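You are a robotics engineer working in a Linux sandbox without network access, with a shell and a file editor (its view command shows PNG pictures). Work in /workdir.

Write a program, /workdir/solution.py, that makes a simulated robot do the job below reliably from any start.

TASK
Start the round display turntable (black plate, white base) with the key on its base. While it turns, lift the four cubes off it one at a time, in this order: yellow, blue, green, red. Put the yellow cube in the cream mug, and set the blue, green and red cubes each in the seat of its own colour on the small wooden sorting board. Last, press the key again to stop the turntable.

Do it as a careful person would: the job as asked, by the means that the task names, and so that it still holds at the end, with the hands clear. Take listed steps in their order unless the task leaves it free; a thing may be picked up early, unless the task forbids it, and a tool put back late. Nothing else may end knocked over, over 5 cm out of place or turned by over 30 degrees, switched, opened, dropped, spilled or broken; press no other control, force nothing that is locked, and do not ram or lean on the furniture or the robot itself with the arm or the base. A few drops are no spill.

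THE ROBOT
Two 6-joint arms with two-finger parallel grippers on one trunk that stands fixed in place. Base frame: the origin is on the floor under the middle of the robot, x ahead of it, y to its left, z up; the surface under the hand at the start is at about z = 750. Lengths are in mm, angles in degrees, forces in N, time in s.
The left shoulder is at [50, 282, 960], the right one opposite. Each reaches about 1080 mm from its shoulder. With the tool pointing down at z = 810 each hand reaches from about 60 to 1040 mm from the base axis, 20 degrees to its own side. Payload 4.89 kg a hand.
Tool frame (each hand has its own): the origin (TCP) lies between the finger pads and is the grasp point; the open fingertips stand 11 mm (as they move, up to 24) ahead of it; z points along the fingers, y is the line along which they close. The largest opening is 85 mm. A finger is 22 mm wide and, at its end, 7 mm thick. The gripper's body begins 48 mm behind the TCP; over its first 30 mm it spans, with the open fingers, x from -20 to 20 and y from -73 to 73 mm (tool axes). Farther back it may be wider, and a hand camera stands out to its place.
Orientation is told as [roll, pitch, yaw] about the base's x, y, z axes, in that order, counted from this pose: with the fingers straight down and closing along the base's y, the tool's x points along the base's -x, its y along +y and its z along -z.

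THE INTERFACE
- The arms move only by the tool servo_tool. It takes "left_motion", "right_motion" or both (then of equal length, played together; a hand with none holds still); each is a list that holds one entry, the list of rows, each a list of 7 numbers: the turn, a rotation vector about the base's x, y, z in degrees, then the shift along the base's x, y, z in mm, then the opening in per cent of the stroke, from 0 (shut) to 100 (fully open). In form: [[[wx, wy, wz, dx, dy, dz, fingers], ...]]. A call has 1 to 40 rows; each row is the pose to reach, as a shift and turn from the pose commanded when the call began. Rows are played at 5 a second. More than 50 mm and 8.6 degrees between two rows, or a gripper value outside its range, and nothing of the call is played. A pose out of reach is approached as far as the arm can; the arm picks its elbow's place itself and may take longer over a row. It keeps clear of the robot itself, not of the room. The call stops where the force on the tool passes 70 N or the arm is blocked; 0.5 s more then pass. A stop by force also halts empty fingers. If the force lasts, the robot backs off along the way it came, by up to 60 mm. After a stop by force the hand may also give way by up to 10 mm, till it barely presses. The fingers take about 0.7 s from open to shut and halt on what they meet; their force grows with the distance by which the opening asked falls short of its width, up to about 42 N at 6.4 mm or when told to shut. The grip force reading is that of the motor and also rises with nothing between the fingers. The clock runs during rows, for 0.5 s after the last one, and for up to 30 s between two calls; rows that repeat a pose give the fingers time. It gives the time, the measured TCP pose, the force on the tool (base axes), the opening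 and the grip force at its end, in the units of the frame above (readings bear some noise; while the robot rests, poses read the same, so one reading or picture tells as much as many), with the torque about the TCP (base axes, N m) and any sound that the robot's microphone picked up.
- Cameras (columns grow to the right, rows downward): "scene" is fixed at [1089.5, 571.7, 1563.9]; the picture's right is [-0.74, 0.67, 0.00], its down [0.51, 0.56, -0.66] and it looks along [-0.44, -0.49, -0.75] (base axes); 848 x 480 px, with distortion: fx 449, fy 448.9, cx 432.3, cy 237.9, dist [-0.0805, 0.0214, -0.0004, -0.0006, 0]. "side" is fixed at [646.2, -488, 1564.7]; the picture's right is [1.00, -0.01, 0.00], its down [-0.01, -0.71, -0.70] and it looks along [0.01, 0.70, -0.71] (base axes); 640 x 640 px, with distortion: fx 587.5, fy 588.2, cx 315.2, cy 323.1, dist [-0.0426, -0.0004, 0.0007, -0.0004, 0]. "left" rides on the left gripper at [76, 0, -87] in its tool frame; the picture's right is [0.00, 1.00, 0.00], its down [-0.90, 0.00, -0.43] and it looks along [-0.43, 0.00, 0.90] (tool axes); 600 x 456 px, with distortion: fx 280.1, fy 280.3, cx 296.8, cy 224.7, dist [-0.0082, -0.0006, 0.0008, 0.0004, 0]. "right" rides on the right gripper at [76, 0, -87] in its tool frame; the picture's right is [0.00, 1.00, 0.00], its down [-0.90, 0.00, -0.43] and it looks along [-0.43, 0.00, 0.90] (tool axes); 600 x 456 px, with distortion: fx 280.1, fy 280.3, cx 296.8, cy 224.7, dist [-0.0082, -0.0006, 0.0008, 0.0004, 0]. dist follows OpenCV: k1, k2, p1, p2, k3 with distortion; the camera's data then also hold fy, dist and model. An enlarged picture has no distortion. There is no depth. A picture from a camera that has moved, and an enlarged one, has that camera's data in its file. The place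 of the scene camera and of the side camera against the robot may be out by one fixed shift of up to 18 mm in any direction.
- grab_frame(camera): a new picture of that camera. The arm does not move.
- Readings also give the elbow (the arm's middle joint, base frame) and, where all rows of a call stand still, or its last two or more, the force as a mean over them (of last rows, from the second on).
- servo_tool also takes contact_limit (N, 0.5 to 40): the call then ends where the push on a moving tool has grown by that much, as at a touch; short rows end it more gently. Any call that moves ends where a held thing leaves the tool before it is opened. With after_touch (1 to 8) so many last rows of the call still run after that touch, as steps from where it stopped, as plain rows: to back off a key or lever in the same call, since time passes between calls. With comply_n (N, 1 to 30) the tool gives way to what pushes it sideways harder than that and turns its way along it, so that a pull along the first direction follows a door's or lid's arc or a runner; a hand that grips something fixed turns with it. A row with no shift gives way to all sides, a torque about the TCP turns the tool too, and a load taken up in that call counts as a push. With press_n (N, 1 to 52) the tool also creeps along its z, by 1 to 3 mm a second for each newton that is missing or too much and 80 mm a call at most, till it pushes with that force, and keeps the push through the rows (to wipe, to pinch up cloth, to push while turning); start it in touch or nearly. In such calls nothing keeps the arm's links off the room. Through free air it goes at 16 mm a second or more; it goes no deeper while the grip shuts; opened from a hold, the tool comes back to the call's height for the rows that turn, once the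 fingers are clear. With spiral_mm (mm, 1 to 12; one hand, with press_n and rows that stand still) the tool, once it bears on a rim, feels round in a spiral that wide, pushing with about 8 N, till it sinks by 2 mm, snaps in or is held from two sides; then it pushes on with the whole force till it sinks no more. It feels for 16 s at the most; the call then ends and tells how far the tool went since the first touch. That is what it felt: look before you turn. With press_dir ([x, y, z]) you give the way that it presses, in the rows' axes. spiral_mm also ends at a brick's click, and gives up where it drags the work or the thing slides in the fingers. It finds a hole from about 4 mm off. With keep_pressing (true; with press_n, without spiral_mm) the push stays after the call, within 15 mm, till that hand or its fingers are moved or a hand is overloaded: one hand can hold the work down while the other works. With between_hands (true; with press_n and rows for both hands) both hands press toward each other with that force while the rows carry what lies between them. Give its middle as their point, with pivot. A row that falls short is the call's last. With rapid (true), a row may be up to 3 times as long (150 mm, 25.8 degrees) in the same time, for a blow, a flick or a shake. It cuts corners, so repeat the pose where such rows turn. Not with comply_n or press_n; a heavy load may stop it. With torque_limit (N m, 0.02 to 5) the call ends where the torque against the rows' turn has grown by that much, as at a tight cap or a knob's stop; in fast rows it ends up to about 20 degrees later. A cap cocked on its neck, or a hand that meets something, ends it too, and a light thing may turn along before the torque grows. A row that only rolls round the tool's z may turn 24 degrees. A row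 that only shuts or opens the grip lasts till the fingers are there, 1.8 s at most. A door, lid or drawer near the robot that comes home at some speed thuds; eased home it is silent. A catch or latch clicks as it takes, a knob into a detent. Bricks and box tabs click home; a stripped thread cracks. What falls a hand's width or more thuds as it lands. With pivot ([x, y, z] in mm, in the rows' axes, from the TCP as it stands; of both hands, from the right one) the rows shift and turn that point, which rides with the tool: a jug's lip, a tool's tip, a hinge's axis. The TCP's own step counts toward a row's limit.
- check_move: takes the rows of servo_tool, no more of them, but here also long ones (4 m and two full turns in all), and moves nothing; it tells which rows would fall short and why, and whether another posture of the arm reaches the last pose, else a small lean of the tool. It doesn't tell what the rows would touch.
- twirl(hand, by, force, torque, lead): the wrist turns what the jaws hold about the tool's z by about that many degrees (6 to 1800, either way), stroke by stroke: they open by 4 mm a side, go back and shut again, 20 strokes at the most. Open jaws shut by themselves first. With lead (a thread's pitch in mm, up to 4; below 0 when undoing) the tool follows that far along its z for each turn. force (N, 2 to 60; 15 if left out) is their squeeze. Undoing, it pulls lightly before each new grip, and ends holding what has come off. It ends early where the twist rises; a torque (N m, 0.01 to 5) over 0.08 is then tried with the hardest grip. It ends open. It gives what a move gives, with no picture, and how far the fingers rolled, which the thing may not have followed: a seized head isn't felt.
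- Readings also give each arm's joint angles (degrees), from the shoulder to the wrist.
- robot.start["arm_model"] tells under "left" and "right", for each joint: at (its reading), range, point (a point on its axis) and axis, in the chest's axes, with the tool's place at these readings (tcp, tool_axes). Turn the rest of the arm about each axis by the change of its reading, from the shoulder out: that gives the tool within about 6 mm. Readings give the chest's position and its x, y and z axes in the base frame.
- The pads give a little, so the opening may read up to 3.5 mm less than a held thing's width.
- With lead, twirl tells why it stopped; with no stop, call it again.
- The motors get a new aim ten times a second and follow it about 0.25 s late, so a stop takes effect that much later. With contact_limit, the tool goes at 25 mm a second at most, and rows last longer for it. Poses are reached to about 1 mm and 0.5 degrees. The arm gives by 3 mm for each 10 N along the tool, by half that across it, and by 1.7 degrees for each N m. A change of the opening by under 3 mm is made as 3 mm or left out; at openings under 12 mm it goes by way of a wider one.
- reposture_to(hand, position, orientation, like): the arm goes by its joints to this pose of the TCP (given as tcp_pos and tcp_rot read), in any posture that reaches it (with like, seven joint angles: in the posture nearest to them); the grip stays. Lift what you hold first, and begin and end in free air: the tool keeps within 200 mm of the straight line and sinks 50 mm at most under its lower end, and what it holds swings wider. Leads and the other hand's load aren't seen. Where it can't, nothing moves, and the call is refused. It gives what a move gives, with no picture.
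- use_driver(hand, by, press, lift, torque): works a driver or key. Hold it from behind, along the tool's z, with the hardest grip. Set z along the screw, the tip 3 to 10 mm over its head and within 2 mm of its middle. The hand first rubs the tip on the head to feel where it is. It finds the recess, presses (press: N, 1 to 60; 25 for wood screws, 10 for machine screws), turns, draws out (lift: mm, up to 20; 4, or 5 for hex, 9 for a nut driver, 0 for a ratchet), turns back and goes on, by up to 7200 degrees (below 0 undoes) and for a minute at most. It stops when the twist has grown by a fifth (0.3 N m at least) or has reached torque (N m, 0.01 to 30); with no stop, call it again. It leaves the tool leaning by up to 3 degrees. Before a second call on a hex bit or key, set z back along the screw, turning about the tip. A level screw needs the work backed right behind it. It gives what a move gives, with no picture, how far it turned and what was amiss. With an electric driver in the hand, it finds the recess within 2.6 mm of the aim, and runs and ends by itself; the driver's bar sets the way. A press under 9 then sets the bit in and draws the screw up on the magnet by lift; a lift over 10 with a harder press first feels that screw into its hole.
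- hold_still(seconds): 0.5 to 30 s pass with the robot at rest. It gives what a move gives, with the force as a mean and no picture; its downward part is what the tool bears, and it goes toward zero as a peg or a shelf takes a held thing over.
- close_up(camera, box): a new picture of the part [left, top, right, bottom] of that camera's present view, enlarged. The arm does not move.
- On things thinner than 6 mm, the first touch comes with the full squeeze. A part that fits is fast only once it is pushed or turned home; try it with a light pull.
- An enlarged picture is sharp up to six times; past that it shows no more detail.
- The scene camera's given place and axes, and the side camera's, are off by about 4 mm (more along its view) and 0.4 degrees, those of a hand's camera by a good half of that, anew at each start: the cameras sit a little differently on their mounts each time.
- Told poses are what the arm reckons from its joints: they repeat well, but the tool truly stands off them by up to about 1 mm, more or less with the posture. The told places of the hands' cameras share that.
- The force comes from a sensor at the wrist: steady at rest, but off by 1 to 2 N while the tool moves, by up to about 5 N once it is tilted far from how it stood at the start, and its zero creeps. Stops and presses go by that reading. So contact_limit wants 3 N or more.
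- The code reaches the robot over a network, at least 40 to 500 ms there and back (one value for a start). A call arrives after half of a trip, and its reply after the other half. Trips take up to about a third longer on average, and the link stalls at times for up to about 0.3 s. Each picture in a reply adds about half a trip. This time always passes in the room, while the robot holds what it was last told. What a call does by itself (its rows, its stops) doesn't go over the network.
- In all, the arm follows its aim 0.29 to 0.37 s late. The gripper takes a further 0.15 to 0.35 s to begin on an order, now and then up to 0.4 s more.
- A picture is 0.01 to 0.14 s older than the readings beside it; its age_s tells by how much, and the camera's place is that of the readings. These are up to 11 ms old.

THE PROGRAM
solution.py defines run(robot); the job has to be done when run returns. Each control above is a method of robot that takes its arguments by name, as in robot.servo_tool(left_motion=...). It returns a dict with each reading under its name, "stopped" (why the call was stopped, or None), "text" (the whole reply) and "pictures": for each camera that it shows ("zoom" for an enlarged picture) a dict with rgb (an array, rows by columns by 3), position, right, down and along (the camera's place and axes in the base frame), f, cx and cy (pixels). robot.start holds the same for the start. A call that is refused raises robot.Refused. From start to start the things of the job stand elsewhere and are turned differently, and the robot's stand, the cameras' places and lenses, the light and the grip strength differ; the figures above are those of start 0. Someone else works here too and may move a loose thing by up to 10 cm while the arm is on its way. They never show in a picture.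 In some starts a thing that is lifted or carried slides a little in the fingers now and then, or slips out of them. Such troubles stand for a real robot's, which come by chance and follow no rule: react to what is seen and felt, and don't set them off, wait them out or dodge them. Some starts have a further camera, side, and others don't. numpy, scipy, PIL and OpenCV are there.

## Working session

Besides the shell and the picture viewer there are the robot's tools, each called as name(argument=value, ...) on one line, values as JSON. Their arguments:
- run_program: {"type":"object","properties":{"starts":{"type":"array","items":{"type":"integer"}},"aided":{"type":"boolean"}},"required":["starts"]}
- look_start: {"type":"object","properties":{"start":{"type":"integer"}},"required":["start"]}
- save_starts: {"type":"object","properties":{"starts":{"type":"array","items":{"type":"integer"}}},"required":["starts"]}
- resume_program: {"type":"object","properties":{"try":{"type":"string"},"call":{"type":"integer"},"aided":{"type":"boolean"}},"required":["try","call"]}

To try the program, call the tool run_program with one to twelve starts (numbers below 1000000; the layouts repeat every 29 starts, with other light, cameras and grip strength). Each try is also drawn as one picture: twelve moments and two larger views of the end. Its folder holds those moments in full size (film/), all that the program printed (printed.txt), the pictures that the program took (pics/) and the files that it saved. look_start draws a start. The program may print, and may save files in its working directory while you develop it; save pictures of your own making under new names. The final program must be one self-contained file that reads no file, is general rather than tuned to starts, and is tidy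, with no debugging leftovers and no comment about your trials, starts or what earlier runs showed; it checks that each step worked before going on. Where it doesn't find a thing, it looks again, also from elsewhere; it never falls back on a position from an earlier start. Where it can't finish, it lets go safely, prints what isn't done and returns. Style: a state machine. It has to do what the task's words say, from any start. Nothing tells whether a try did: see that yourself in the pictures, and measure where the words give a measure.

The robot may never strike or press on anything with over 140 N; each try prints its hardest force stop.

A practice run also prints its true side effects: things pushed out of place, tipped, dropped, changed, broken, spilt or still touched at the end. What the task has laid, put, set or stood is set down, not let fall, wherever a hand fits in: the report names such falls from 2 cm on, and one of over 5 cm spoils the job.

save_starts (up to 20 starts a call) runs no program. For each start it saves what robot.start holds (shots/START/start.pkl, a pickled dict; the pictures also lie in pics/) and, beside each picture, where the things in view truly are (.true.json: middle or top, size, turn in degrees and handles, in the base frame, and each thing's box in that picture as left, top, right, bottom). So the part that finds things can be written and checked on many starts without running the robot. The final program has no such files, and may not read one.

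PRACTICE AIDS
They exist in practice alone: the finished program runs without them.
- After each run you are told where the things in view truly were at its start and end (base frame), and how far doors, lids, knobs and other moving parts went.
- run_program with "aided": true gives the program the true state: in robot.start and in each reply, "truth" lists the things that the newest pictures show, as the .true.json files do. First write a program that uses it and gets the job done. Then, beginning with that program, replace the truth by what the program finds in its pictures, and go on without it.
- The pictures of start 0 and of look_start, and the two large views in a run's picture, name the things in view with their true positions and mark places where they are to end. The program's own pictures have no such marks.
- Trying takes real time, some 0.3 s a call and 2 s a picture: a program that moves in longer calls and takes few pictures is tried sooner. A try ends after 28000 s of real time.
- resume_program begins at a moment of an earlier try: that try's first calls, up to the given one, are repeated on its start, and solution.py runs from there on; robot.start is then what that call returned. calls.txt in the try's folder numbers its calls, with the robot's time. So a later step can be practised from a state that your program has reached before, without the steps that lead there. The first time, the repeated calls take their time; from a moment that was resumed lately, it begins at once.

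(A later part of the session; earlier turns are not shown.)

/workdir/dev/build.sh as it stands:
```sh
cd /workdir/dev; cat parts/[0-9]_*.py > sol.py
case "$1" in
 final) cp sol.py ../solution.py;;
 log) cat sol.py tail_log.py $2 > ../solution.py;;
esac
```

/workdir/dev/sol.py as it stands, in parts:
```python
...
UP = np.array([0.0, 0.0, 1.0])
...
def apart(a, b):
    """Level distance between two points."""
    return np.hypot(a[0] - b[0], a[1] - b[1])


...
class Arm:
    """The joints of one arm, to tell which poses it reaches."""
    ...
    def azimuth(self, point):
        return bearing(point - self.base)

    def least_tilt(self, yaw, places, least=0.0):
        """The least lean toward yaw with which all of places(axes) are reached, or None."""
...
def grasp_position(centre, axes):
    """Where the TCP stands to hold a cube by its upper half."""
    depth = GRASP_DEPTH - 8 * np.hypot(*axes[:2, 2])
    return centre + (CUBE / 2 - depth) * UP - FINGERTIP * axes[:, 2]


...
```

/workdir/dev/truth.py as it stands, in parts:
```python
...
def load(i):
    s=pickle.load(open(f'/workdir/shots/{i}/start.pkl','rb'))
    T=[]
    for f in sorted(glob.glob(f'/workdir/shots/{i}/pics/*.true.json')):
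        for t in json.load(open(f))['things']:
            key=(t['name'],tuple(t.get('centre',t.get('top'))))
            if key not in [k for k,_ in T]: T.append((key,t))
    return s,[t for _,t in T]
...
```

run_program(starts=[2,5,8,12,16,18,22,25], aided=true)

```text
start 2: the program ran to its end; ended at 358 s after 153 calls; force stops 0; side effects: none; picture: runs/016_start2/film.png
truly, at the start (base frame, mm): turntable key middle [622.0, 156.0, 772.0], slid to -0.0 (shut 0.0, open 2.0); cube middle [690.0, 88.0, 892.0], turned -135.0 degrees; cocoa mug top [959.0, 78.0, 757.0], turned -125.0 degrees; cube middle [690.0, 88.0, 862.0], turned -135.0 degrees; blue seat of the sorting board top [467.0, -93.0, 756.0], turned -135.0 degrees; cube middle [690.0, 88.0, 832.0], turned -135.0 degrees; green seat of the sorting board top [506.0, -54.0, 756.0], turned -135.0 degrees; cube middle [690.0, 88.0, 802.0], turned -135.0 degrees; red seat of the sorting board top [545.0, -15.0, 756.0], turned -135.0 degrees; sorting board middle [506.0, -54.0, 758.0], turned -135.0 degrees; turntable plate middle [690.0, 88.0, 784.0], turned to 0.0 degrees (shut 0.0, open 360.0); display turntable middle [679.0, 99.0, 765.0], turned -135.0 degrees
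truly, at the end (base frame, mm): turntable key middle [622.0, 156.0, 772.0], slid to -0.0 (shut 0.0, open 2.0); cube middle [967.0, 75.0, 772.0], turned -19.0 degrees; cube middle [468.0, -93.0, 775.0], turned -135.0 degrees; blue seat of the sorting board top [467.0, -93.0, 756.0], turned -135.0 degrees; cube middle [506.0, -54.0, 771.0], turned 45.0 degrees; green seat of the sorting board top [506.0, -54.0, 756.0], turned -135.0 degrees; cube middle [545.0, -15.0, 771.0], turned -44.0 degrees; red seat of the sorting board top [545.0, -15.0, 756.0], turned -135.0 degrees
truly, parts that move: turntable key slides from 0 (shut) to 2 (open) mm: -0 at the start, -0 to -0 on the way, -0 at the end; turntable plate turns from 0 (shut) to 360 (open) degrees: 0 at the start, 0 to 6344.3 on the way, 6344.3 at the end; read key slides from 0 (shut) to 2 (open) mm: -0 at the start, -0 to -0 on the way, -0 at the end
INJ find_key_below ['yellow'] [-13.  67.]
START: the plate does not turn
INJ place ['yellow'] [ 38. -52.]
PLACE: the mug is not seen where it was expected
The yellow cube is in the mug.
The blue cube is in the blue seat.
INJ place ['green'] [-46.  -1.]
INJ check ['green'] [-19.  84.]
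The green cube is not seen in the green seat.
The green cube is in the green seat.
PLACE: the red seat is not seen where it was expected
The red cube is in the red seat.
INJ stop [] [-54. -84.]
The job is done.

start 5: the program ran to its end; ended at 259 s after 128 calls; force stops 0; side effects: none; picture: runs/016_start5/film.png
truly, at the start (base frame, mm): turntable key middle [805.0, 163.0, 772.0], slid to -0.0 (shut 0.0, open 2.0); cube middle [873.0, 95.0, 892.0], turned -135.0 degrees; cocoa mug top [1083.0, 202.0, 757.0], turned 102.0 degrees; cube middle [873.0, 95.0, 862.0], turned -135.0 degrees; blue seat of the sorting board top [650.0, -85.0, 756.0], turned -135.0 degrees; cube middle [873.0, 95.0, 832.0], turned -135.0 degrees; green seat of the sorting board top [689.0, -47.0, 756.0], turned -135.0 degrees; cube middle [873.0, 95.0, 802.0], turned -135.0 degrees; red seat of the sorting board top [728.0, -8.0, 756.0], turned -135.0 degrees; sorting board middle [689.0, -47.0, 758.0], turned -135.0 degrees
truly, at the end (base frame, mm): turntable key middle [805.0, 163.0, 772.0], slid to -0.0 (shut 0.0, open 2.0); cube middle [1085.0, 214.0, 772.0], turned 166.0 degrees; cocoa mug top [1083.0, 202.0, 757.0], turned 102.0 degrees; cube middle [650.0, -85.0, 771.0], turned 45.0 degrees; blue seat of the sorting board top [650.0, -85.0, 756.0], turned -135.0 degrees; cube middle [689.0, -47.0, 771.0], turned 45.0 degrees; green seat of the sorting board top [689.0, -47.0, 756.0], turned -135.0 degrees; cube middle [728.0, -8.0, 771.0], turned 135.0 degrees; red seat of the sorting board top [728.0, -8.0, 756.0], turned -135.0 degrees
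truly, parts that move: turntable key slides from 0 (shut) to 2 (open) mm: -0 at the start, -0 to -0 on the way, -0 at the end; turntable plate turns from 0 (shut) to 360 (open) degrees: -0 at the start, -0 to 4991.1 on the way, 4991.1 at the end; read key slides from 0 (shut) to 2 (open) mm: -0 at the start, -0 to -0 on the way, -0 at the end
INJ start ['yellow'] [-93.  34.]
INJ place ['yellow'] [ 32. -15.]
The yellow cube is in the mug.
INJ put_in_seat ['blue'] [-20. -64.]
PLACE: the cube has not come down on the seat's floor
The blue cube is in the blue seat.
INJ place ['green'] [-20.  29.]
The green cube is in the green seat.
The red cube is in the red seat.
INJ find_key_below [] [34. 11.]
STOP: the plate still turns
The job is done.

start 8: the program ran to its end; ended at 202 s after 90 calls; force stops 0; side effects: none; picture: runs/016_start8/film.png
truly, at the start (base frame, mm): turntable key middle [624.0, -88.0, 772.0], slid to -0.0 (shut 0.0, open 2.0); cube middle [692.0, -156.0, 892.0], turned -135.0 degrees; cocoa mug top [942.0, -144.0, 757.0], turned -141.0 degrees; cube middle [692.0, -156.0, 862.0], turned -135.0 degrees; blue seat of the sorting board top [470.0, -336.0, 756.0], turned -135.0 degrees; cube middle [692.0, -156.0, 832.0], turned -135.0 degrees; green seat of the sorting board top [508.0, -298.0, 756.0], turned -135.0 degrees; cube middle [692.0, -156.0, 802.0], turned -135.0 degrees; red seat of the sorting board top [547.0, -259.0, 756.0], turned -135.0 degrees; sorting board middle [508.0, -298.0, 758.0], turned -135.0 degrees; turntable plate middle [692.0, -156.0, 784.0], turned to 0.0 degrees (shut 0.0, open 360.0); display turntable middle [681.0, -145.0, 765.0], turned -135.0 degrees; barrel plug middle [800.0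, -401.0, 755.0], turned 63.0 degrees
truly, at the end (base frame, mm): turntable key middle [624.0, -88.0, 772.0], slid to -0.0 (shut 0.0, open 2.0); cube middle [715.0, -398.0, 765.0], turned 59.0 degrees; cocoa mug top [942.0, -144.0, 757.0], turned -141.0 degrees; cube middle [772.0, -255.0, 765.0], turned -114.0 degrees; blue seat of the sorting board top [470.0, -336.0, 756.0], turned -135.0 degrees; cube middle [639.0, -192.0, 802.0], turned 123.0 degrees; green seat of the sorting board top [508.0, -298.0, 756.0], turned -135.0 degrees; cube middle [680.0, -165.0, 802.0], turned 123.0 degrees; red seat of the sorting board top [547.0, -259.0, 756.0], turned -135.0 degrees
truly, parts that move: turntable key slides from 0 (shut) to 2 (open) mm: -0 at the start, -0 to -0 on the way, -0 at the end; turntable plate turns from 0 (shut) to 360 (open) degrees: 0 at the start, -0.1 to 3139.3 on the way, 3139.3 at the end; read key slides from 0 (shut) to 2 (open) mm: -0 at the start, -0 to -0 on the way, -0 at the end
INJ find_key_below ['yellow'] [ 29. -44.]
START: something was in the way above the key
PICK: the yellow cube is not seen where it was expected
The yellow cube is nowhere to be seen.
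Not done: placing the yellow cube, placing the blue cube, placing the green cube, placing the red cube.

start 12: the program ran to its end; ended at 283 s after 117 calls; force stops 0; side effects: none; picture: runs/016_start12/film.png
truly, at the start (base frame, mm): turntable key middle [542.0, -30.0, 772.0], slid to -0.0 (shut 0.0, open 2.0); cube middle [610.0, -97.0, 892.0], turned -135.0 degrees; cube middle [610.0, -97.0, 862.0], turned -135.0 degrees; blue seat of the sorting board top [387.0, -278.0, 756.0], turned -135.0 degrees; cube middle [610.0, -97.0, 832.0], turned -135.0 degrees; green seat of the sorting board top [426.0, -239.0, 756.0], turned -135.0 degrees; cube middle [610.0, -97.0, 802.0], turned -135.0 degrees; red seat of the sorting board top [465.0, -200.0, 756.0], turned -135.0 degrees; turntable plate middle [610.0, -97.0, 784.0], turned to 0.0 degrees (shut 0.0, open 360.0); display turntable middle [598.0, -86.0, 765.0], turned -135.0 degrees; sorting board middle [426.0, -239.0, 758.0], turned -135.0 degrees; barrel plug middle [730.0, -331.0, 755.0], turned 63.0 degrees
truly, at the end (base frame, mm): turntable key middle [542.0, -30.0, 772.0], slid to -0.0 (shut 0.0, open 2.0); cube middle [837.0, -153.0, 772.0], turned -73.0 degrees; cube middle [387.0, -277.0, 771.0], turned -45.0 degrees; blue seat of the sorting board top [387.0, -278.0, 756.0], turned -135.0 degrees; cube middle [425.0, -239.0, 771.0], turned 135.0 degrees; green seat of the sorting board top [426.0, -239.0, 756.0], turned -135.0 degrees; cube middle [465.0, -200.0, 771.0], turned 45.0 degrees; red seat of the sorting board top [465.0, -200.0, 756.0], turned -135.0 degrees
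truly, parts that move: turntable key slides from 0 (shut) to 2 (open) mm: -0 at the start, -0 to -0 on the way, -0 at the end; turntable plate turns from 0 (shut) to 360 (open) degrees: 0 at the start, 0 to 5444.8 on the way, 5444.8 at the end; read key slides from 0 (shut) to 2 (open) mm: -0 at the start, -0 to -0 on the way, -0 at the end
INJ start ['yellow'] [-38. -22.]
INJ place ['yellow'] [ 25. -22.]
INJ put_in_mug ['yellow'] [ 46. -27.]
PLACE: the cube has met the mug's rim
The yellow cube is in the mug.
INJ put_in_seat ['blue'] [-84.  14.]
PLACE: the cube has not come down on the seat's floor
The blue cube is in the blue seat.
The green cube is in the green seat.
INJ place ['red'] [-64.  23.]
The red cube is in the red seat.
The job is done.

start 16: the program ran to its end; ended at 376 s after 170 calls; force stops 0; side effects: none; picture: runs/016_start16/film.png
truly, at the start (base frame, mm): turntable key middle [771.0, -64.0, 772.0], slid to -0.0 (shut 0.0, open 2.0); cube middle [839.0, -132.0, 892.0], turned -135.0 degrees; cocoa mug top [990.0, 133.0, 757.0], turned -159.0 degrees; cube middle [839.0, -132.0, 862.0], turned -135.0 degrees; blue seat of the sorting board top [617.0, -313.0, 756.0], turned -135.0 degrees; cube middle [839.0, -132.0, 832.0], turned -135.0 degrees; green seat of the sorting board top [655.0, -274.0, 756.0], turned -135.0 degrees; cube middle [839.0, -132.0, 802.0], turned -135.0 degrees; red seat of the sorting board top [694.0, -235.0, 756.0], turned -135.0 degrees; sorting board middle [655.0, -274.0, 758.0], turned -135.0 degrees; barrel plug middle [730.0, -402.0, 755.0], turned 63.0 degrees; bauble middle [974.0, -483.0, 1032.0], turned -105.0 degrees; ferrite bead middle [785.0, -423.0, 756.0], turned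 65.0 degrees; bauble middle [1029.0, -476.0, 1188.0], turned -112.0 degrees; bauble middle [1051.0, -400.0, 1110.0], turned -137.0 degrees
truly, at the end (base frame, mm): turntable key middle [771.0, -64.0, 772.0], slid to -0.0 (shut 0.0, open 2.0); cube middle [998.0, 135.0, 772.0], turned -19.0 degrees; cocoa mug top [990.0, 133.0, 757.0], turned -159.0 degrees; cube middle [617.0, -313.0, 771.0], turned -45.0 degrees; blue seat of the sorting board top [617.0, -313.0, 756.0], turned -135.0 degrees; cube middle [655.0, -274.0, 771.0], turned 135.0 degrees; green seat of the sorting board top [656.0, -274.0, 756.0], turned -135.0 degrees; cube middle [694.0, -235.0, 771.0], turned -45.0 degrees; red seat of the sorting board top [694.0, -235.0, 756.0], turned -135.0 degrees
truly, parts that move: turntable key slides from 0 (shut) to 2 (open) mm: -0 at the start, -0 to -0 on the way, -0 at the end; turntable plate turns from 0 (shut) to 360 (open) degrees: -0 at the start, -0 to 7736.3 on the way, 7736.3 at the end; read key slides from 0 (shut) to 2 (open) mm: -0 at the start, -0 to -0 on the way, -0 at the end
INJ take ['yellow'] [41. 84.]
PICK: the fingers did not shut squarely on the yellow cube
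INJ place ['yellow'] [ 89. -28.]
PLACE: the mug is not seen where it was expected
The yellow cube is in the mug.
INJ place ['blue'] [90.  3.]
The blue cube is in the blue seat.
The green cube is in the green seat.
The red cube is in the red seat.
INJ stop [] [56. 15.]
INJ find_key_below [] [ 23. -28.]
STOP: the turntable is not seen where it was expected
STOP: the turntable is not seen where it was expected
STOP: the turntable is not seen where it was expected
STOP: the turntable is not seen where it was expected
STOP: the turntable is not seen where it was expected
STOP: the turntable is not seen where it was expected
STOP: the turntable is not seen where it was expected
STOP: the turntable is not seen where it was expected
STOP: the turntable is not seen where it was expected
STOP: the turntable is not seen where it was expected
STOP: the turntable is not seen where it was expected
The job is done.

start 18: the program ran to its end; ended at 353 s after 169 calls; force stops 0; side effects: none; picture: runs/016_start18/film.png
truly, at the start (base frame, mm): turntable key middle [433.0, 550.0, 772.0], slid to -0.0 (shut 0.0, open 2.0); cube middle [529.0, 550.0, 892.0], turned -90.0 degrees; cocoa mug top [727.0, 778.0, 757.0], turned 82.0 degrees; cube middle [529.0, 550.0, 862.0], turned -90.0 degrees; blue seat of the sorting board top [499.0, 265.0, 756.0], turned -90.0 degrees; cube middle [529.0, 550.0, 832.0], turned -90.0 degrees; green seat of the sorting board top [499.0, 320.0, 756.0], turned -90.0 degrees; cube middle [529.0, 550.0, 802.0], turned -90.0 degrees; red seat of the sorting board top [499.0, 375.0, 756.0], turned -90.0 degrees; turntable plate middle [529.0, 550.0, 784.0], turned to 0.0 degrees (shut 0.0, open 360.0); display turntable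 middle [513.0, 550.0, 765.0], turned -90.0 degrees; sorting board middle [499.0, 320.0, 758.0], turned -90.0 degrees
truly, at the end (base frame, mm): turntable key middle [433.0, 550.0, 772.0], slid to -0.0 (shut 0.0, open 2.0); cube middle [725.0, 779.0, 772.0], turned -62.0 degrees; cocoa mug top [727.0, 778.0, 757.0], turned 82.0 degrees; cube middle [499.0, 265.0, 771.0], turned -90.0 degrees; blue seat of the sorting board top [499.0, 265.0, 756.0], turned -90.0 degrees; cube middle [499.0, 320.0, 771.0], turned 0.0 degrees; green seat of the sorting board top [499.0, 320.0, 756.0], turned -90.0 degrees; cube middle [500.0, 375.0, 771.0], turned 90.0 degrees; red seat of the sorting board top [499.0, 375.0, 756.0], turned -90.0 degrees; turntable plate middle [529.0, 550.0, 784.0], turned to 7743.6 degrees (shut 0.0, open 360.0); display turntable middle [513.0, 550.0, 765.0], turned -90.0 degrees
truly, parts that move: turntable key slides from 0 (shut) to 2 (open) mm: -0 at the start, -0 to -0 on the way, -0 at the end; turntable plate turns from 0 (shut) to 360 (open) degrees: 0 at the start, 0 to 7743.6 on the way, 7743.6 at the end; read key slides from 0 (shut) to 2 (open) mm: -0 at the start, -0 to -0 on the way, -0 at the end
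INJ pick ['yellow'] [-58. -75.]
PICK: the yellow cube is not seen where it was expected
INJ put_in_mug ['yellow'] [-60.  63.]
INJ check ['yellow'] [-18.  64.]
The yellow cube is not seen in the mug.
The yellow cube is in the mug.
The blue cube is in the blue seat.
INJ place ['green'] [ 41. -20.]
The green cube is in the green seat.
The red cube is in the red seat.
INJ stop [] [-32.  27.]
STOP: the turntable is not seen where it was expected
STOP: the turntable is not seen where it was expected
STOP: the turntable is not seen where it was expected
STOP: the turntable is not seen where it was expected
STOP: the turntable is not seen where it was expected
STOP: the turntable is not seen where it was expected
STOP: the turntable is not seen where it was expected
STOP: the turntable is not seen where it was expected
STOP: the turntable is not seen where it was expected
STOP: the turntable is not seen where it was expected
STOP: the turntable is not seen where it was expected
STOP: the turntable is not seen where it was expected
STOP does not succeed.
GIVE_UP: the turntable is not seen where it was expected
Not done: stopping the turntable.

start 22: the program ran to its end; ended at 102 s after 36 calls; force stops 0; side effects: none; picture: runs/016_start22/film.png
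truly, at the start (base frame, mm): turntable key middle [791.0, -83.0, 772.0], slid to -0.0 (shut 0.0, open 2.0); cube middle [858.0, -151.0, 892.0], turned -135.0 degrees; cocoa mug top [1006.0, 135.0, 757.0], turned 40.0 degrees; cube middle [858.0, -151.0, 862.0], turned -135.0 degrees; blue seat of the sorting board top [636.0, -332.0, 756.0], turned -135.0 degrees; cube middle [858.0, -151.0, 832.0], turned -135.0 degrees; green seat of the sorting board top [675.0, -293.0, 756.0], turned -135.0 degrees; cube middle [858.0, -151.0, 802.0], turned -135.0 degrees; red seat of the sorting board top [714.0, -254.0, 756.0], turned -135.0 degrees; sorting board middle [675.0, -293.0, 758.0], turned -135.0 degrees; barrel plug middle [730.0, -401.0, 755.0], turned 63.0 degrees
truly, at the end (base frame, mm): turntable key middle [791.0, -83.0, 772.0], slid to -0.0 (shut 0.0, open 2.0); cube middle [858.0, -151.0, 892.0], turned -104.0 degrees; cocoa mug top [1006.0, 135.0, 757.0], turned 40.0 degrees; cube middle [858.0, -151.0, 862.0], turned -104.0 degrees; blue seat of the sorting board top [636.0, -332.0, 756.0], turned -135.0 degrees; cube middle [858.0, -151.0, 832.0], turned -104.0 degrees; green seat of the sorting board top [675.0, -293.0, 756.0], turned -135.0 degrees; cube middle [858.0, -151.0, 802.0], turned -104.0 degrees; red seat of the sorting board top [714.0, -254.0, 756.0], turned -135.0 degrees
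truly, parts that move: turntable key slides from 0 (shut) to 2 (open) mm: -0 at the start, -0 to -0 on the way, -0 at the end; turntable plate turns from 0 (shut) to 360 (open) degrees: 0 at the start, 0 to 1111.4 on the way, 1111.4 at the end
INJ pick ['yellow'] [ 83. -46.]
PICK: the yellow cube is out of reach
PICK: the yellow cube is out of reach
PICK: the yellow cube is out of reach
PICK: the yellow cube is out of reach
PICK: the yellow cube is out of reach
PICK: the yellow cube is out of reach
PICK: the yellow cube is out of reach
PICK: the yellow cube is out of reach
PICK: the yellow cube is out of reach
PICK: the yellow cube is out of reach
PICK: the yellow cube is out of reach
PICK: the yellow cube is out of reach
PICK does not succeed.
Not done: placing the yellow cube, placing the blue cube, placing the green cube, placing the red cube.

start 25: the program ran to its end; ended at 275 s after 140 calls; force stops 0; side effects: none; picture: runs/016_start25/film.png
truly, at the start (base frame, mm): turntable key middle [747.0, 105.0, 772.0], slid to -0.0 (shut 0.0, open 2.0); cube middle [815.0, 37.0, 892.0], turned -135.0 degrees; cocoa mug top [1027.0, 210.0, 757.0], turned -82.0 degrees; cube middle [815.0, 37.0, 862.0], turned -135.0 degrees; blue seat of the sorting board top [592.0, -143.0, 756.0], turned -135.0 degrees; cube middle [815.0, 37.0, 832.0], turned -135.0 degrees; green seat of the sorting board top [631.0, -105.0, 756.0], turned -135.0 degrees; cube middle [815.0, 37.0, 802.0], turned -135.0 degrees; red seat of the sorting board top [670.0, -66.0, 756.0], turned -135.0 degrees; turntable plate middle [815.0, 37.0, 784.0], turned to 0.0 degrees (shut 0.0, open 360.0); sorting board middle [631.0, -105.0, 758.0], turned -135.0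 degrees; display turntable middle [803.0, 48.0, 765.0], turned -135.0 degrees; barrel plug middle [765.0, -366.0, 755.0], turned 63.0 degrees
truly, at the end (base frame, mm): turntable key middle [747.0, 105.0, 772.0], slid to -0.0 (shut 0.0, open 2.0); cube middle [1036.0, 206.0, 772.0], turned 169.0 degrees; cocoa mug top [1027.0, 210.0, 757.0], turned -82.0 degrees; cube middle [592.0, -144.0, 771.0], turned -45.0 degrees; blue seat of the sorting board top [592.0, -143.0, 756.0], turned -135.0 degrees; cube middle [631.0, -105.0, 771.0], turned 45.0 degrees; green seat of the sorting board top [631.0, -105.0, 756.0], turned -135.0 degrees; cube middle [670.0, -66.0, 771.0], turned 135.0 degrees; red seat of the sorting board top [670.0, -66.0, 756.0], turned -135.0 degrees
truly, parts that move: turntable key slides from 0 (shut) to 2 (open) mm: -0 at the start, -0 to -0 on the way, -0 at the end; turntable plate turns from 0 (shut) to 360 (open) degrees: 0 at the start, 0 to 4458.4 on the way, 4458.4 at the end; read key slides from 0 (shut) to 2 (open) mm: -0 at the start, -0 to -0 on the way, -0 at the end
INJ find_key_below ['yellow'] [-77.  41.]
START: the plate does not turn
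START: the turntable is not seen where it was expected
The yellow cube is in the mug.
INJ place ['blue'] [-33. -81.]
The blue cube is in the blue seat.
INJ put_in_seat ['green'] [  8. -70.]
PLACE: the cube has not come down on the seat's floor
The green cube is in the green seat.
INJ pick ['red'] [ 13. -89.]
PLACE: the red seat is not seen where it was expected
The red cube is in the red seat.
INJ stop [] [-46. -74.]
The job is done.
```

```bash
cd /workdir/dev; sh build.sh log; python - <<'E'
import pickle
def hist(run,sel):
    log=pickle.load(open(f'/workdir/runs/{run}/log.pkl','rb')); was=None
    for i,e in enumerate(log):
        T=e['reply'].get('truth') or []
        b=[(t['centre'],t['tilt']) for t in T if t['name']=='cube' and sel(t['centre'])]
        if b and b!=was: was=b; print(run,i,e['tag'],b)
hist('016_start2',lambda c:abs(c[0]-467)<15 and abs(c[1]+93)<15 and c[2]<790)
E
grep -A3 "^8[0-9] \|^9[0-9] \|^10[0-4] " ../runs/016_start2/trace.txt | grep -v "hold_still\|^--" | cut -c1-170 | head -50; sed -n 1,22p ../runs/016_start8/trace.txt | cut -c1-170;  grep "put_in_mug" ../runs/016_start18/trace.txt | cut -c1-170
```

```text
016_start2 67 place/put_in_seat/feel:blue [([468.0, -92.0, 771.0], 0)]
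016_start2 68 place/put_in_seat:blue [([467.0, -92.0, 771.0], 0)]
016_start2 101 pick/take:green [([468.0, -92.0, 775.0], 20)]
016_start2 108 place/put_in_seat:green [([468.0, -93.0, 775.0], 21)]
80 servo_tool place:green 206.2 left [491.3, -68.9, 859.0] [-0.1, -0.1, -44.1] F [0.4, 0.3, 0.0] gap 29.9  []
        > blue seat ([421.7, -93.9, 756.0], 45.3, 1.0)
        > green seat ([468.1, -46.1, 756.0], 45.8, 1.0)
        > red seat ([506.8, -7.1, 756.0], 46.2, 1.0)
81 grab_frame place:green
82 servo_tool place:green 209.6 left [517.0, -63.8, 884.9] [0.0, -4.8, -44.9] F [0.0, 0.1, -0.6] gap 29.9  []
        > green seat ([506.3, -53.3, 756.0], 44.9, 0.88)
        > held ([-1.0, 0.1, 21.0], 0.0)
83 grab_frame place:green
84 servo_tool place/put_in_seat:green 213.6 left [505.7, -54.3, 826.6] [-0.1, -0.1, -44.9] F [0.2, -0.3, -0.4] gap 29.9  []
        > green seat ([505.9, -53.7, 756.0], 45.2, 0.75)
        > held ([-0.2, 0.1, 20.4], 0.0)
85 servo_tool place/put_in_seat/feel:green 217.2 left [505.3, -53.5, 791.4] [-0.1, -0.1, -44.9] F [0.5, -0.3, 0.4] gap 29.9 stopped in row 14 (left hand): the force on th
86 servo_tool place/put_in_seat:green 219.6 left [505.2, -53.5, 791.4] [-0.1, -0.1, -44.9] F [0.2, -0.3, -0.5] gap 42.9  []
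        > green cube ([505.3, -53.5, 765.0], 0.0, 0.0)
        > held None
87 servo_tool place/put_in_seat:green 221.5 left [505.7, -53.5, 826.7] [-0.1, -0.1, -44.9] F [-0.1, 0.4, -0.7] gap 42.9  []
88 servo_tool check:green 223.4 left [496.1, 21.6, 826.4] [0.2, 0.2, -44.9] F [-0.1, -0.8, -0.6] gap 42.9  []
        > blue seat ([402.7, -9.6, 756.0], 45.3, 1.0)
        > green seat ([486.9, 30.6, 756.0], 45.2, 0.75)
        > red seat ([487.8, 77.2, 756.0], 46.2, 1.0)
89 grab_frame check:green
90 servo_tool check:green 225.8 left [477.1, 41.1, 891.5] [0.2, 0.2, -44.9] F [0.4, -0.2, -0.7] gap 42.9  []
91 grab_frame check:green
92 servo_tool search:green 228.4 left [482.7, -29.5, 1008.8] [-0.2, -9.1, -46.6] F [0.2, -0.3, -1.5] gap 42.9  []
93 servo_tool search:green 230.9 left [482.7, -29.5, 1008.7] [-0.2, -9.1, -46.6] F [0.6, 0.3, -1.5] gap 84.7  []
94 grab_frame search:green
95 servo_tool pick:green 234.2 left [505.5, -54.6, 867.0] [0.2, -5.0, -44.9] F [0.5, 0.5, -0.1] gap 84.7  []
        > green cube ([505.2, -53.8, 771.0], 45.2, 0.87)
97 grab_frame pick:green
99 servo_tool pick/take:green 243.1 left [505.4, -53.5, 832.6] [0.1, 0.0, -45.8] F [-0.1, 0.6, -0.1] gap 56.0  []
        > green cube ([505.3, -53.6, 771.0], 44.3, 0.79)
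100 servo_tool pick/take/feel:green 245.0 left [505.4, -53.7, 817.7] [0.1, 0.0, -45.8] F [0.1, 0.6, 0.1] gap 56.0  []
101 servo_tool pick/take:green 250.2 left [505.4, -53.7, 822.0] [-0.1, 0.0, -45.7] F [0.0, -0.2, -0.9] gap 29.9  []
102 servo_tool place:green 252.3 left [502.0, 16.0, 907.7] [0.2, 0.0, -44.9] F [0.0, -0.2, -1.0] gap 29.9  []
        > held ([0.0, 0.0, 21.0], 0.0)
103 grab_frame place:green
104 servo_tool place:green 255.8 left [522.4, -70.6, 860.9] [-0.1, -5.0, -44.8] F [0.6, 0.7, -0.7] gap 29.9  []
        > green seat ([506.5, -53.9, 756.0], 45.3, 0.7)
        > held ([-2.0, 0.1, 23.7], 0.0)
105 grab_frame place:green
0 start  0.0 left [552.7, 94.6, 1072.8] [0.0, 0.0, 0.0] F [0.0, 0.0, 0.0] gap 85.1  []
1 servo_tool start/press_key/find_key_below/park:yellow 12.4 left [329.5, 559.7, 1149.5] [-0.1, 0.0, 0.0] F [-0.2, -0.2, 0.1] gap 85.1  []
        > turntable ([690.3, -176.7, 787.0], 0.0, 0.74)
        > mug ([935.6, -159.1, 845.0], 0.0, 0.98)
        > blue seat ([458.0, -356.7, 756.0], 44.9, 1.0)
        > green seat ([497.7, -316.8, 756.0], 44.9, 1.0)
        > red seat ([537.3, -277.3, 756.0], 44.8, 1.0)
        > speed 0.0
2 servo_tool start/press_key/find_key_below:yellow 15.4 right [703.9, -171.1, 946.3] [-0.3, 0.2, 20.8] F [-0.2, -0.2, 0.6] gap 85.1  []
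3 grab_frame start/press_key/find_key_below:yellow
4 servo_tool start/press_key/find_key_below:yellow 18.0 right [623.7, -88.5, 945.7] [0.0, -0.1, 44.9] F [0.1, -0.5, 0.5] gap 85.1  []
        > turntable ([692.1, -156.3, 787.0], 0.0, 0.82)
        > key ([624.2, -88.6, 774.0], 135.1, 0.97)
5 grab_frame start/press_key/find_key_below:yellow
6 servo_tool start/press_key:yellow 21.3 right [623.8, -88.7, 945.6] [0.0, -0.1, 45.0] F [-0.1, -0.3, 0.4] gap 0.0  []
        > turntable ([720.5, -199.4, 787.0], 0.0, 0.77)
        > key ([652.6, -131.9, 774.0], 135.1, 0.99)
7 servo_tool start/press_key:yellow 22.6 right [651.9, -131.4, 945.6] [0.0, -0.1, 45.0] F [-0.2, 0.5, 0.2] gap 0.0  []
8 servo_tool start/press_key/feel:yellow 29.2 right [652.1, -131.3, 811.5] [0.0, -0.1, 45.0] F [0.3, 0.1, 2.0] gap 0.0 stopped in row 28 (right hand): the force on the to
9 servo_tool start/press_key:yellow 31.4 right [651.8, -131.1, 945.6] [0.0, -0.1, 45.0] F [0.1, -0.5, 0.1] gap 0.0  []
10 servo_tool start/press_key:yellow 33.7 right [651.6, -131.1, 945.6] [0.0, -0.1, 45.0] F [-0.2, -0.5, 0.1] gap 85.1  []
11 servo_tool start/press_key/find_key_below:yellow 35.1 right [652.3, -132.0, 961.0] [0.0, -0.1, 45.0] F [0.2, -0.1, -0.2] gap 85.1  []
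38 servo_tool place/put_in_mug:yellow 82.9 left [665.0, 840.0, 896.3] [0.3, 0.1, 34.6] F [0.1, -0.4, 0.4] gap 29.9  []
39 servo_tool place/put_in_mug/feel:yellow 89.5 left [666.0, 840.1, 819.6] [0.2, 0.1, 34.6] F [-0.3, 0.7, 0.1] gap 29.9 stopped in row 30 (left hand): the force on the to
40 servo_tool place/put_in_mug:yellow 90.7 left [666.1, 839.5, 826.4] [0.2, 0.1, 34.6] F [0.0, 0.2, -0.9] gap 29.9  []
41 servo_tool place/put_in_mug:yellow 92.4 left [666.1, 839.6, 826.1] [-0.1, 0.0, 34.6] F [0.0, 0.1, -0.3] gap 35.7  []
42 servo_tool place/put_in_mug:yellow 94.4 left [665.8, 839.5, 891.1] [-0.1, 0.0, 34.6] F [-0.3, 0.3, -0.5] gap 35.7  []
59 servo_tool place/put_in_mug:yellow 134.1 left [726.5, 778.2, 896.4] [-0.1, 0.3, 28.4] F [-0.4, 0.4, -0.2] gap 29.9  []
60 servo_tool place/put_in_mug/feel:yellow 140.2 left [726.5, 777.9, 827.5] [0.0, 0.3, 28.4] F [0.0, -0.8, 1.6] gap 29.9 stopped in row 28 (left hand): the force on the t
61 servo_tool place/put_in_mug:yellow 141.4 left [726.5, 778.3, 832.8] [-0.1, 0.3, 28.4] F [-0.2, 0.1, -0.7] gap 29.9  []
62 servo_tool place/put_in_mug:yellow 143.3 left [726.5, 778.2, 832.8] [-0.1, 0.3, 28.4] F [0.0, 0.0, -0.5] gap 35.7  []
63 servo_tool place/put_in_mug:yellow 145.3 left [726.4, 778.2, 898.4] [-0.1, 0.2, 28.4] F [0.1, 0.1, -0.3] gap 35.7  []
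```

```bash
cd /workdir/dev; cat > /tmp/d.py <<'E'
import sys; sys.path.insert(0,'/workdir/dev')
from sol import *; import truth
s,T=truth.load(22)
for side in ('left','right'):
    arm=Arm(s,side)
    for p in ([941,-197,892],[858,-151,892],[1006,135,845],[1100,170,845],[960,-151,892],[1180,210,845]):
        p=np.array(p,float); az=arm.azimuth(p)
        print(side,p,round(apart(p,arm.base)),arm.least_tilt(az,lambda _:[p+40*UP,p+130*UP]),[arm.least_tilt(az+d,lambda a:[grasp_position(p,a)+60*UP]) for d in (0,-6,15,30)],arm.least_tilt(az,lambda a:[p+30*UP-21*a[:,2]]))
E
python /tmp/d.py; sed -n 1,30p ../runs/016_start22/trace.txt | cut -c1-140 | tail -12
```

```text
left [ 941. -197.  892.] 1076 60.0 [np.float64(48.0), np.float64(48.0), np.float64(51.0), None] 45.0
left [ 858. -151.  892.] 981 27.0 [np.float64(21.0), np.float64(21.0), np.float64(21.0), np.float64(24.0)] 21.0
left [1006.  135.  845.] 988 24.0 [np.float64(21.0), np.float64(21.0), np.float64(21.0), np.float64(24.0)] 18.0
left [1100.  170.  845.] 1070 54.0 [np.float64(42.0), np.float64(42.0), np.float64(45.0), None] 42.0
left [ 960. -151.  892.] 1066 54.0 [np.float64(45.0), np.float64(45.0), np.float64(45.0), np.float64(60.0)] 42.0
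left [1180.  210.  845.] 1140 None [None, None, None, None] None
right [ 941. -197.  892.] 909 12.0 [np.float64(6.0), np.float64(6.0), np.float64(6.0), np.float64(9.0)] 6.0
right [ 858. -151.  892.] 842 0.0 [np.float64(0.0), np.float64(0.0), np.float64(0.0), np.float64(0.0)] 0.0
right [1006.  135.  845.] 1097 None [np.float64(57.0), np.float64(57.0), np.float64(60.0), None] 57.0
right [1100.  170.  845.] 1196 None [None, None, None, None] None
right [ 960. -151.  892.] 939 18.0 [np.float64(12.0), np.float64(12.0), np.float64(12.0), np.float64(15.0)] 12.0
right [1180.  210.  845.] 1285 None [None, None, None, None] None
8 servo_tool start/press_key/feel:yellow 31.4 right [790.1, -82.8, 807.9] [0.0, 0.0, 44.7] F [-0.6, -0.2, 0.4] gap 0.0  []
9 servo_tool start/press_key:yellow 35.6 right [790.1, -83.0, 816.1] [0.0, -0.1, 45.2] F [-0.9, 0.0, -0.6] gap 0.0  ['a touch in row 11; it 
10 servo_tool start/press_key:yellow 38.0 right [789.7, -83.1, 946.3] [-0.1, -0.2, 44.7] F [-0.2, 0.1, -0.5] gap 0.0  []
11 servo_tool start/press_key:yellow 40.9 right [789.7, -83.1, 946.2] [-0.1, -0.2, 44.7] F [0.0, 0.1, -0.6] gap 85.1  []
12 servo_tool start/watch_plate:yellow 42.9 right [868.2, -141.5, 946.0] [0.1, 0.4, 44.7] F [-0.8, -0.2, 0.0] gap 85.1  []
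13 hold_still start/watch_plate:yellow 44.2 right [868.1, -141.4, 946.0] [0.0, 0.4, 44.7] F [-0.8, -0.2, -0.1] gap 85.1  []
14 grab_frame start/watch_plate:yellow
15 hold_still start/watch_plate:yellow 46.0 right [868.1, -141.4, 946.0] [0.0, 0.4, 44.7] F [-0.7, 0.0, -0.2] gap 85.1  []
16 hold_still start/watch_plate:yellow 47.7 right [868.1, -141.4, 946.0] [0.0, 0.4, 44.7] F [-0.9, -0.1, 0.0] gap 85.1  []
        > turntable ([858.7, -152.0, 787.0], 0.0, 0.84)
17 grab_frame start/watch_plate:yellow
18 hold_still start/watch_plate:yellow 49.5 right [868.1, -141.4, 946.0] [0.0, 0.4, 44.7] F [-0.9, -0.2, -0.1] gap 85.1  []
```

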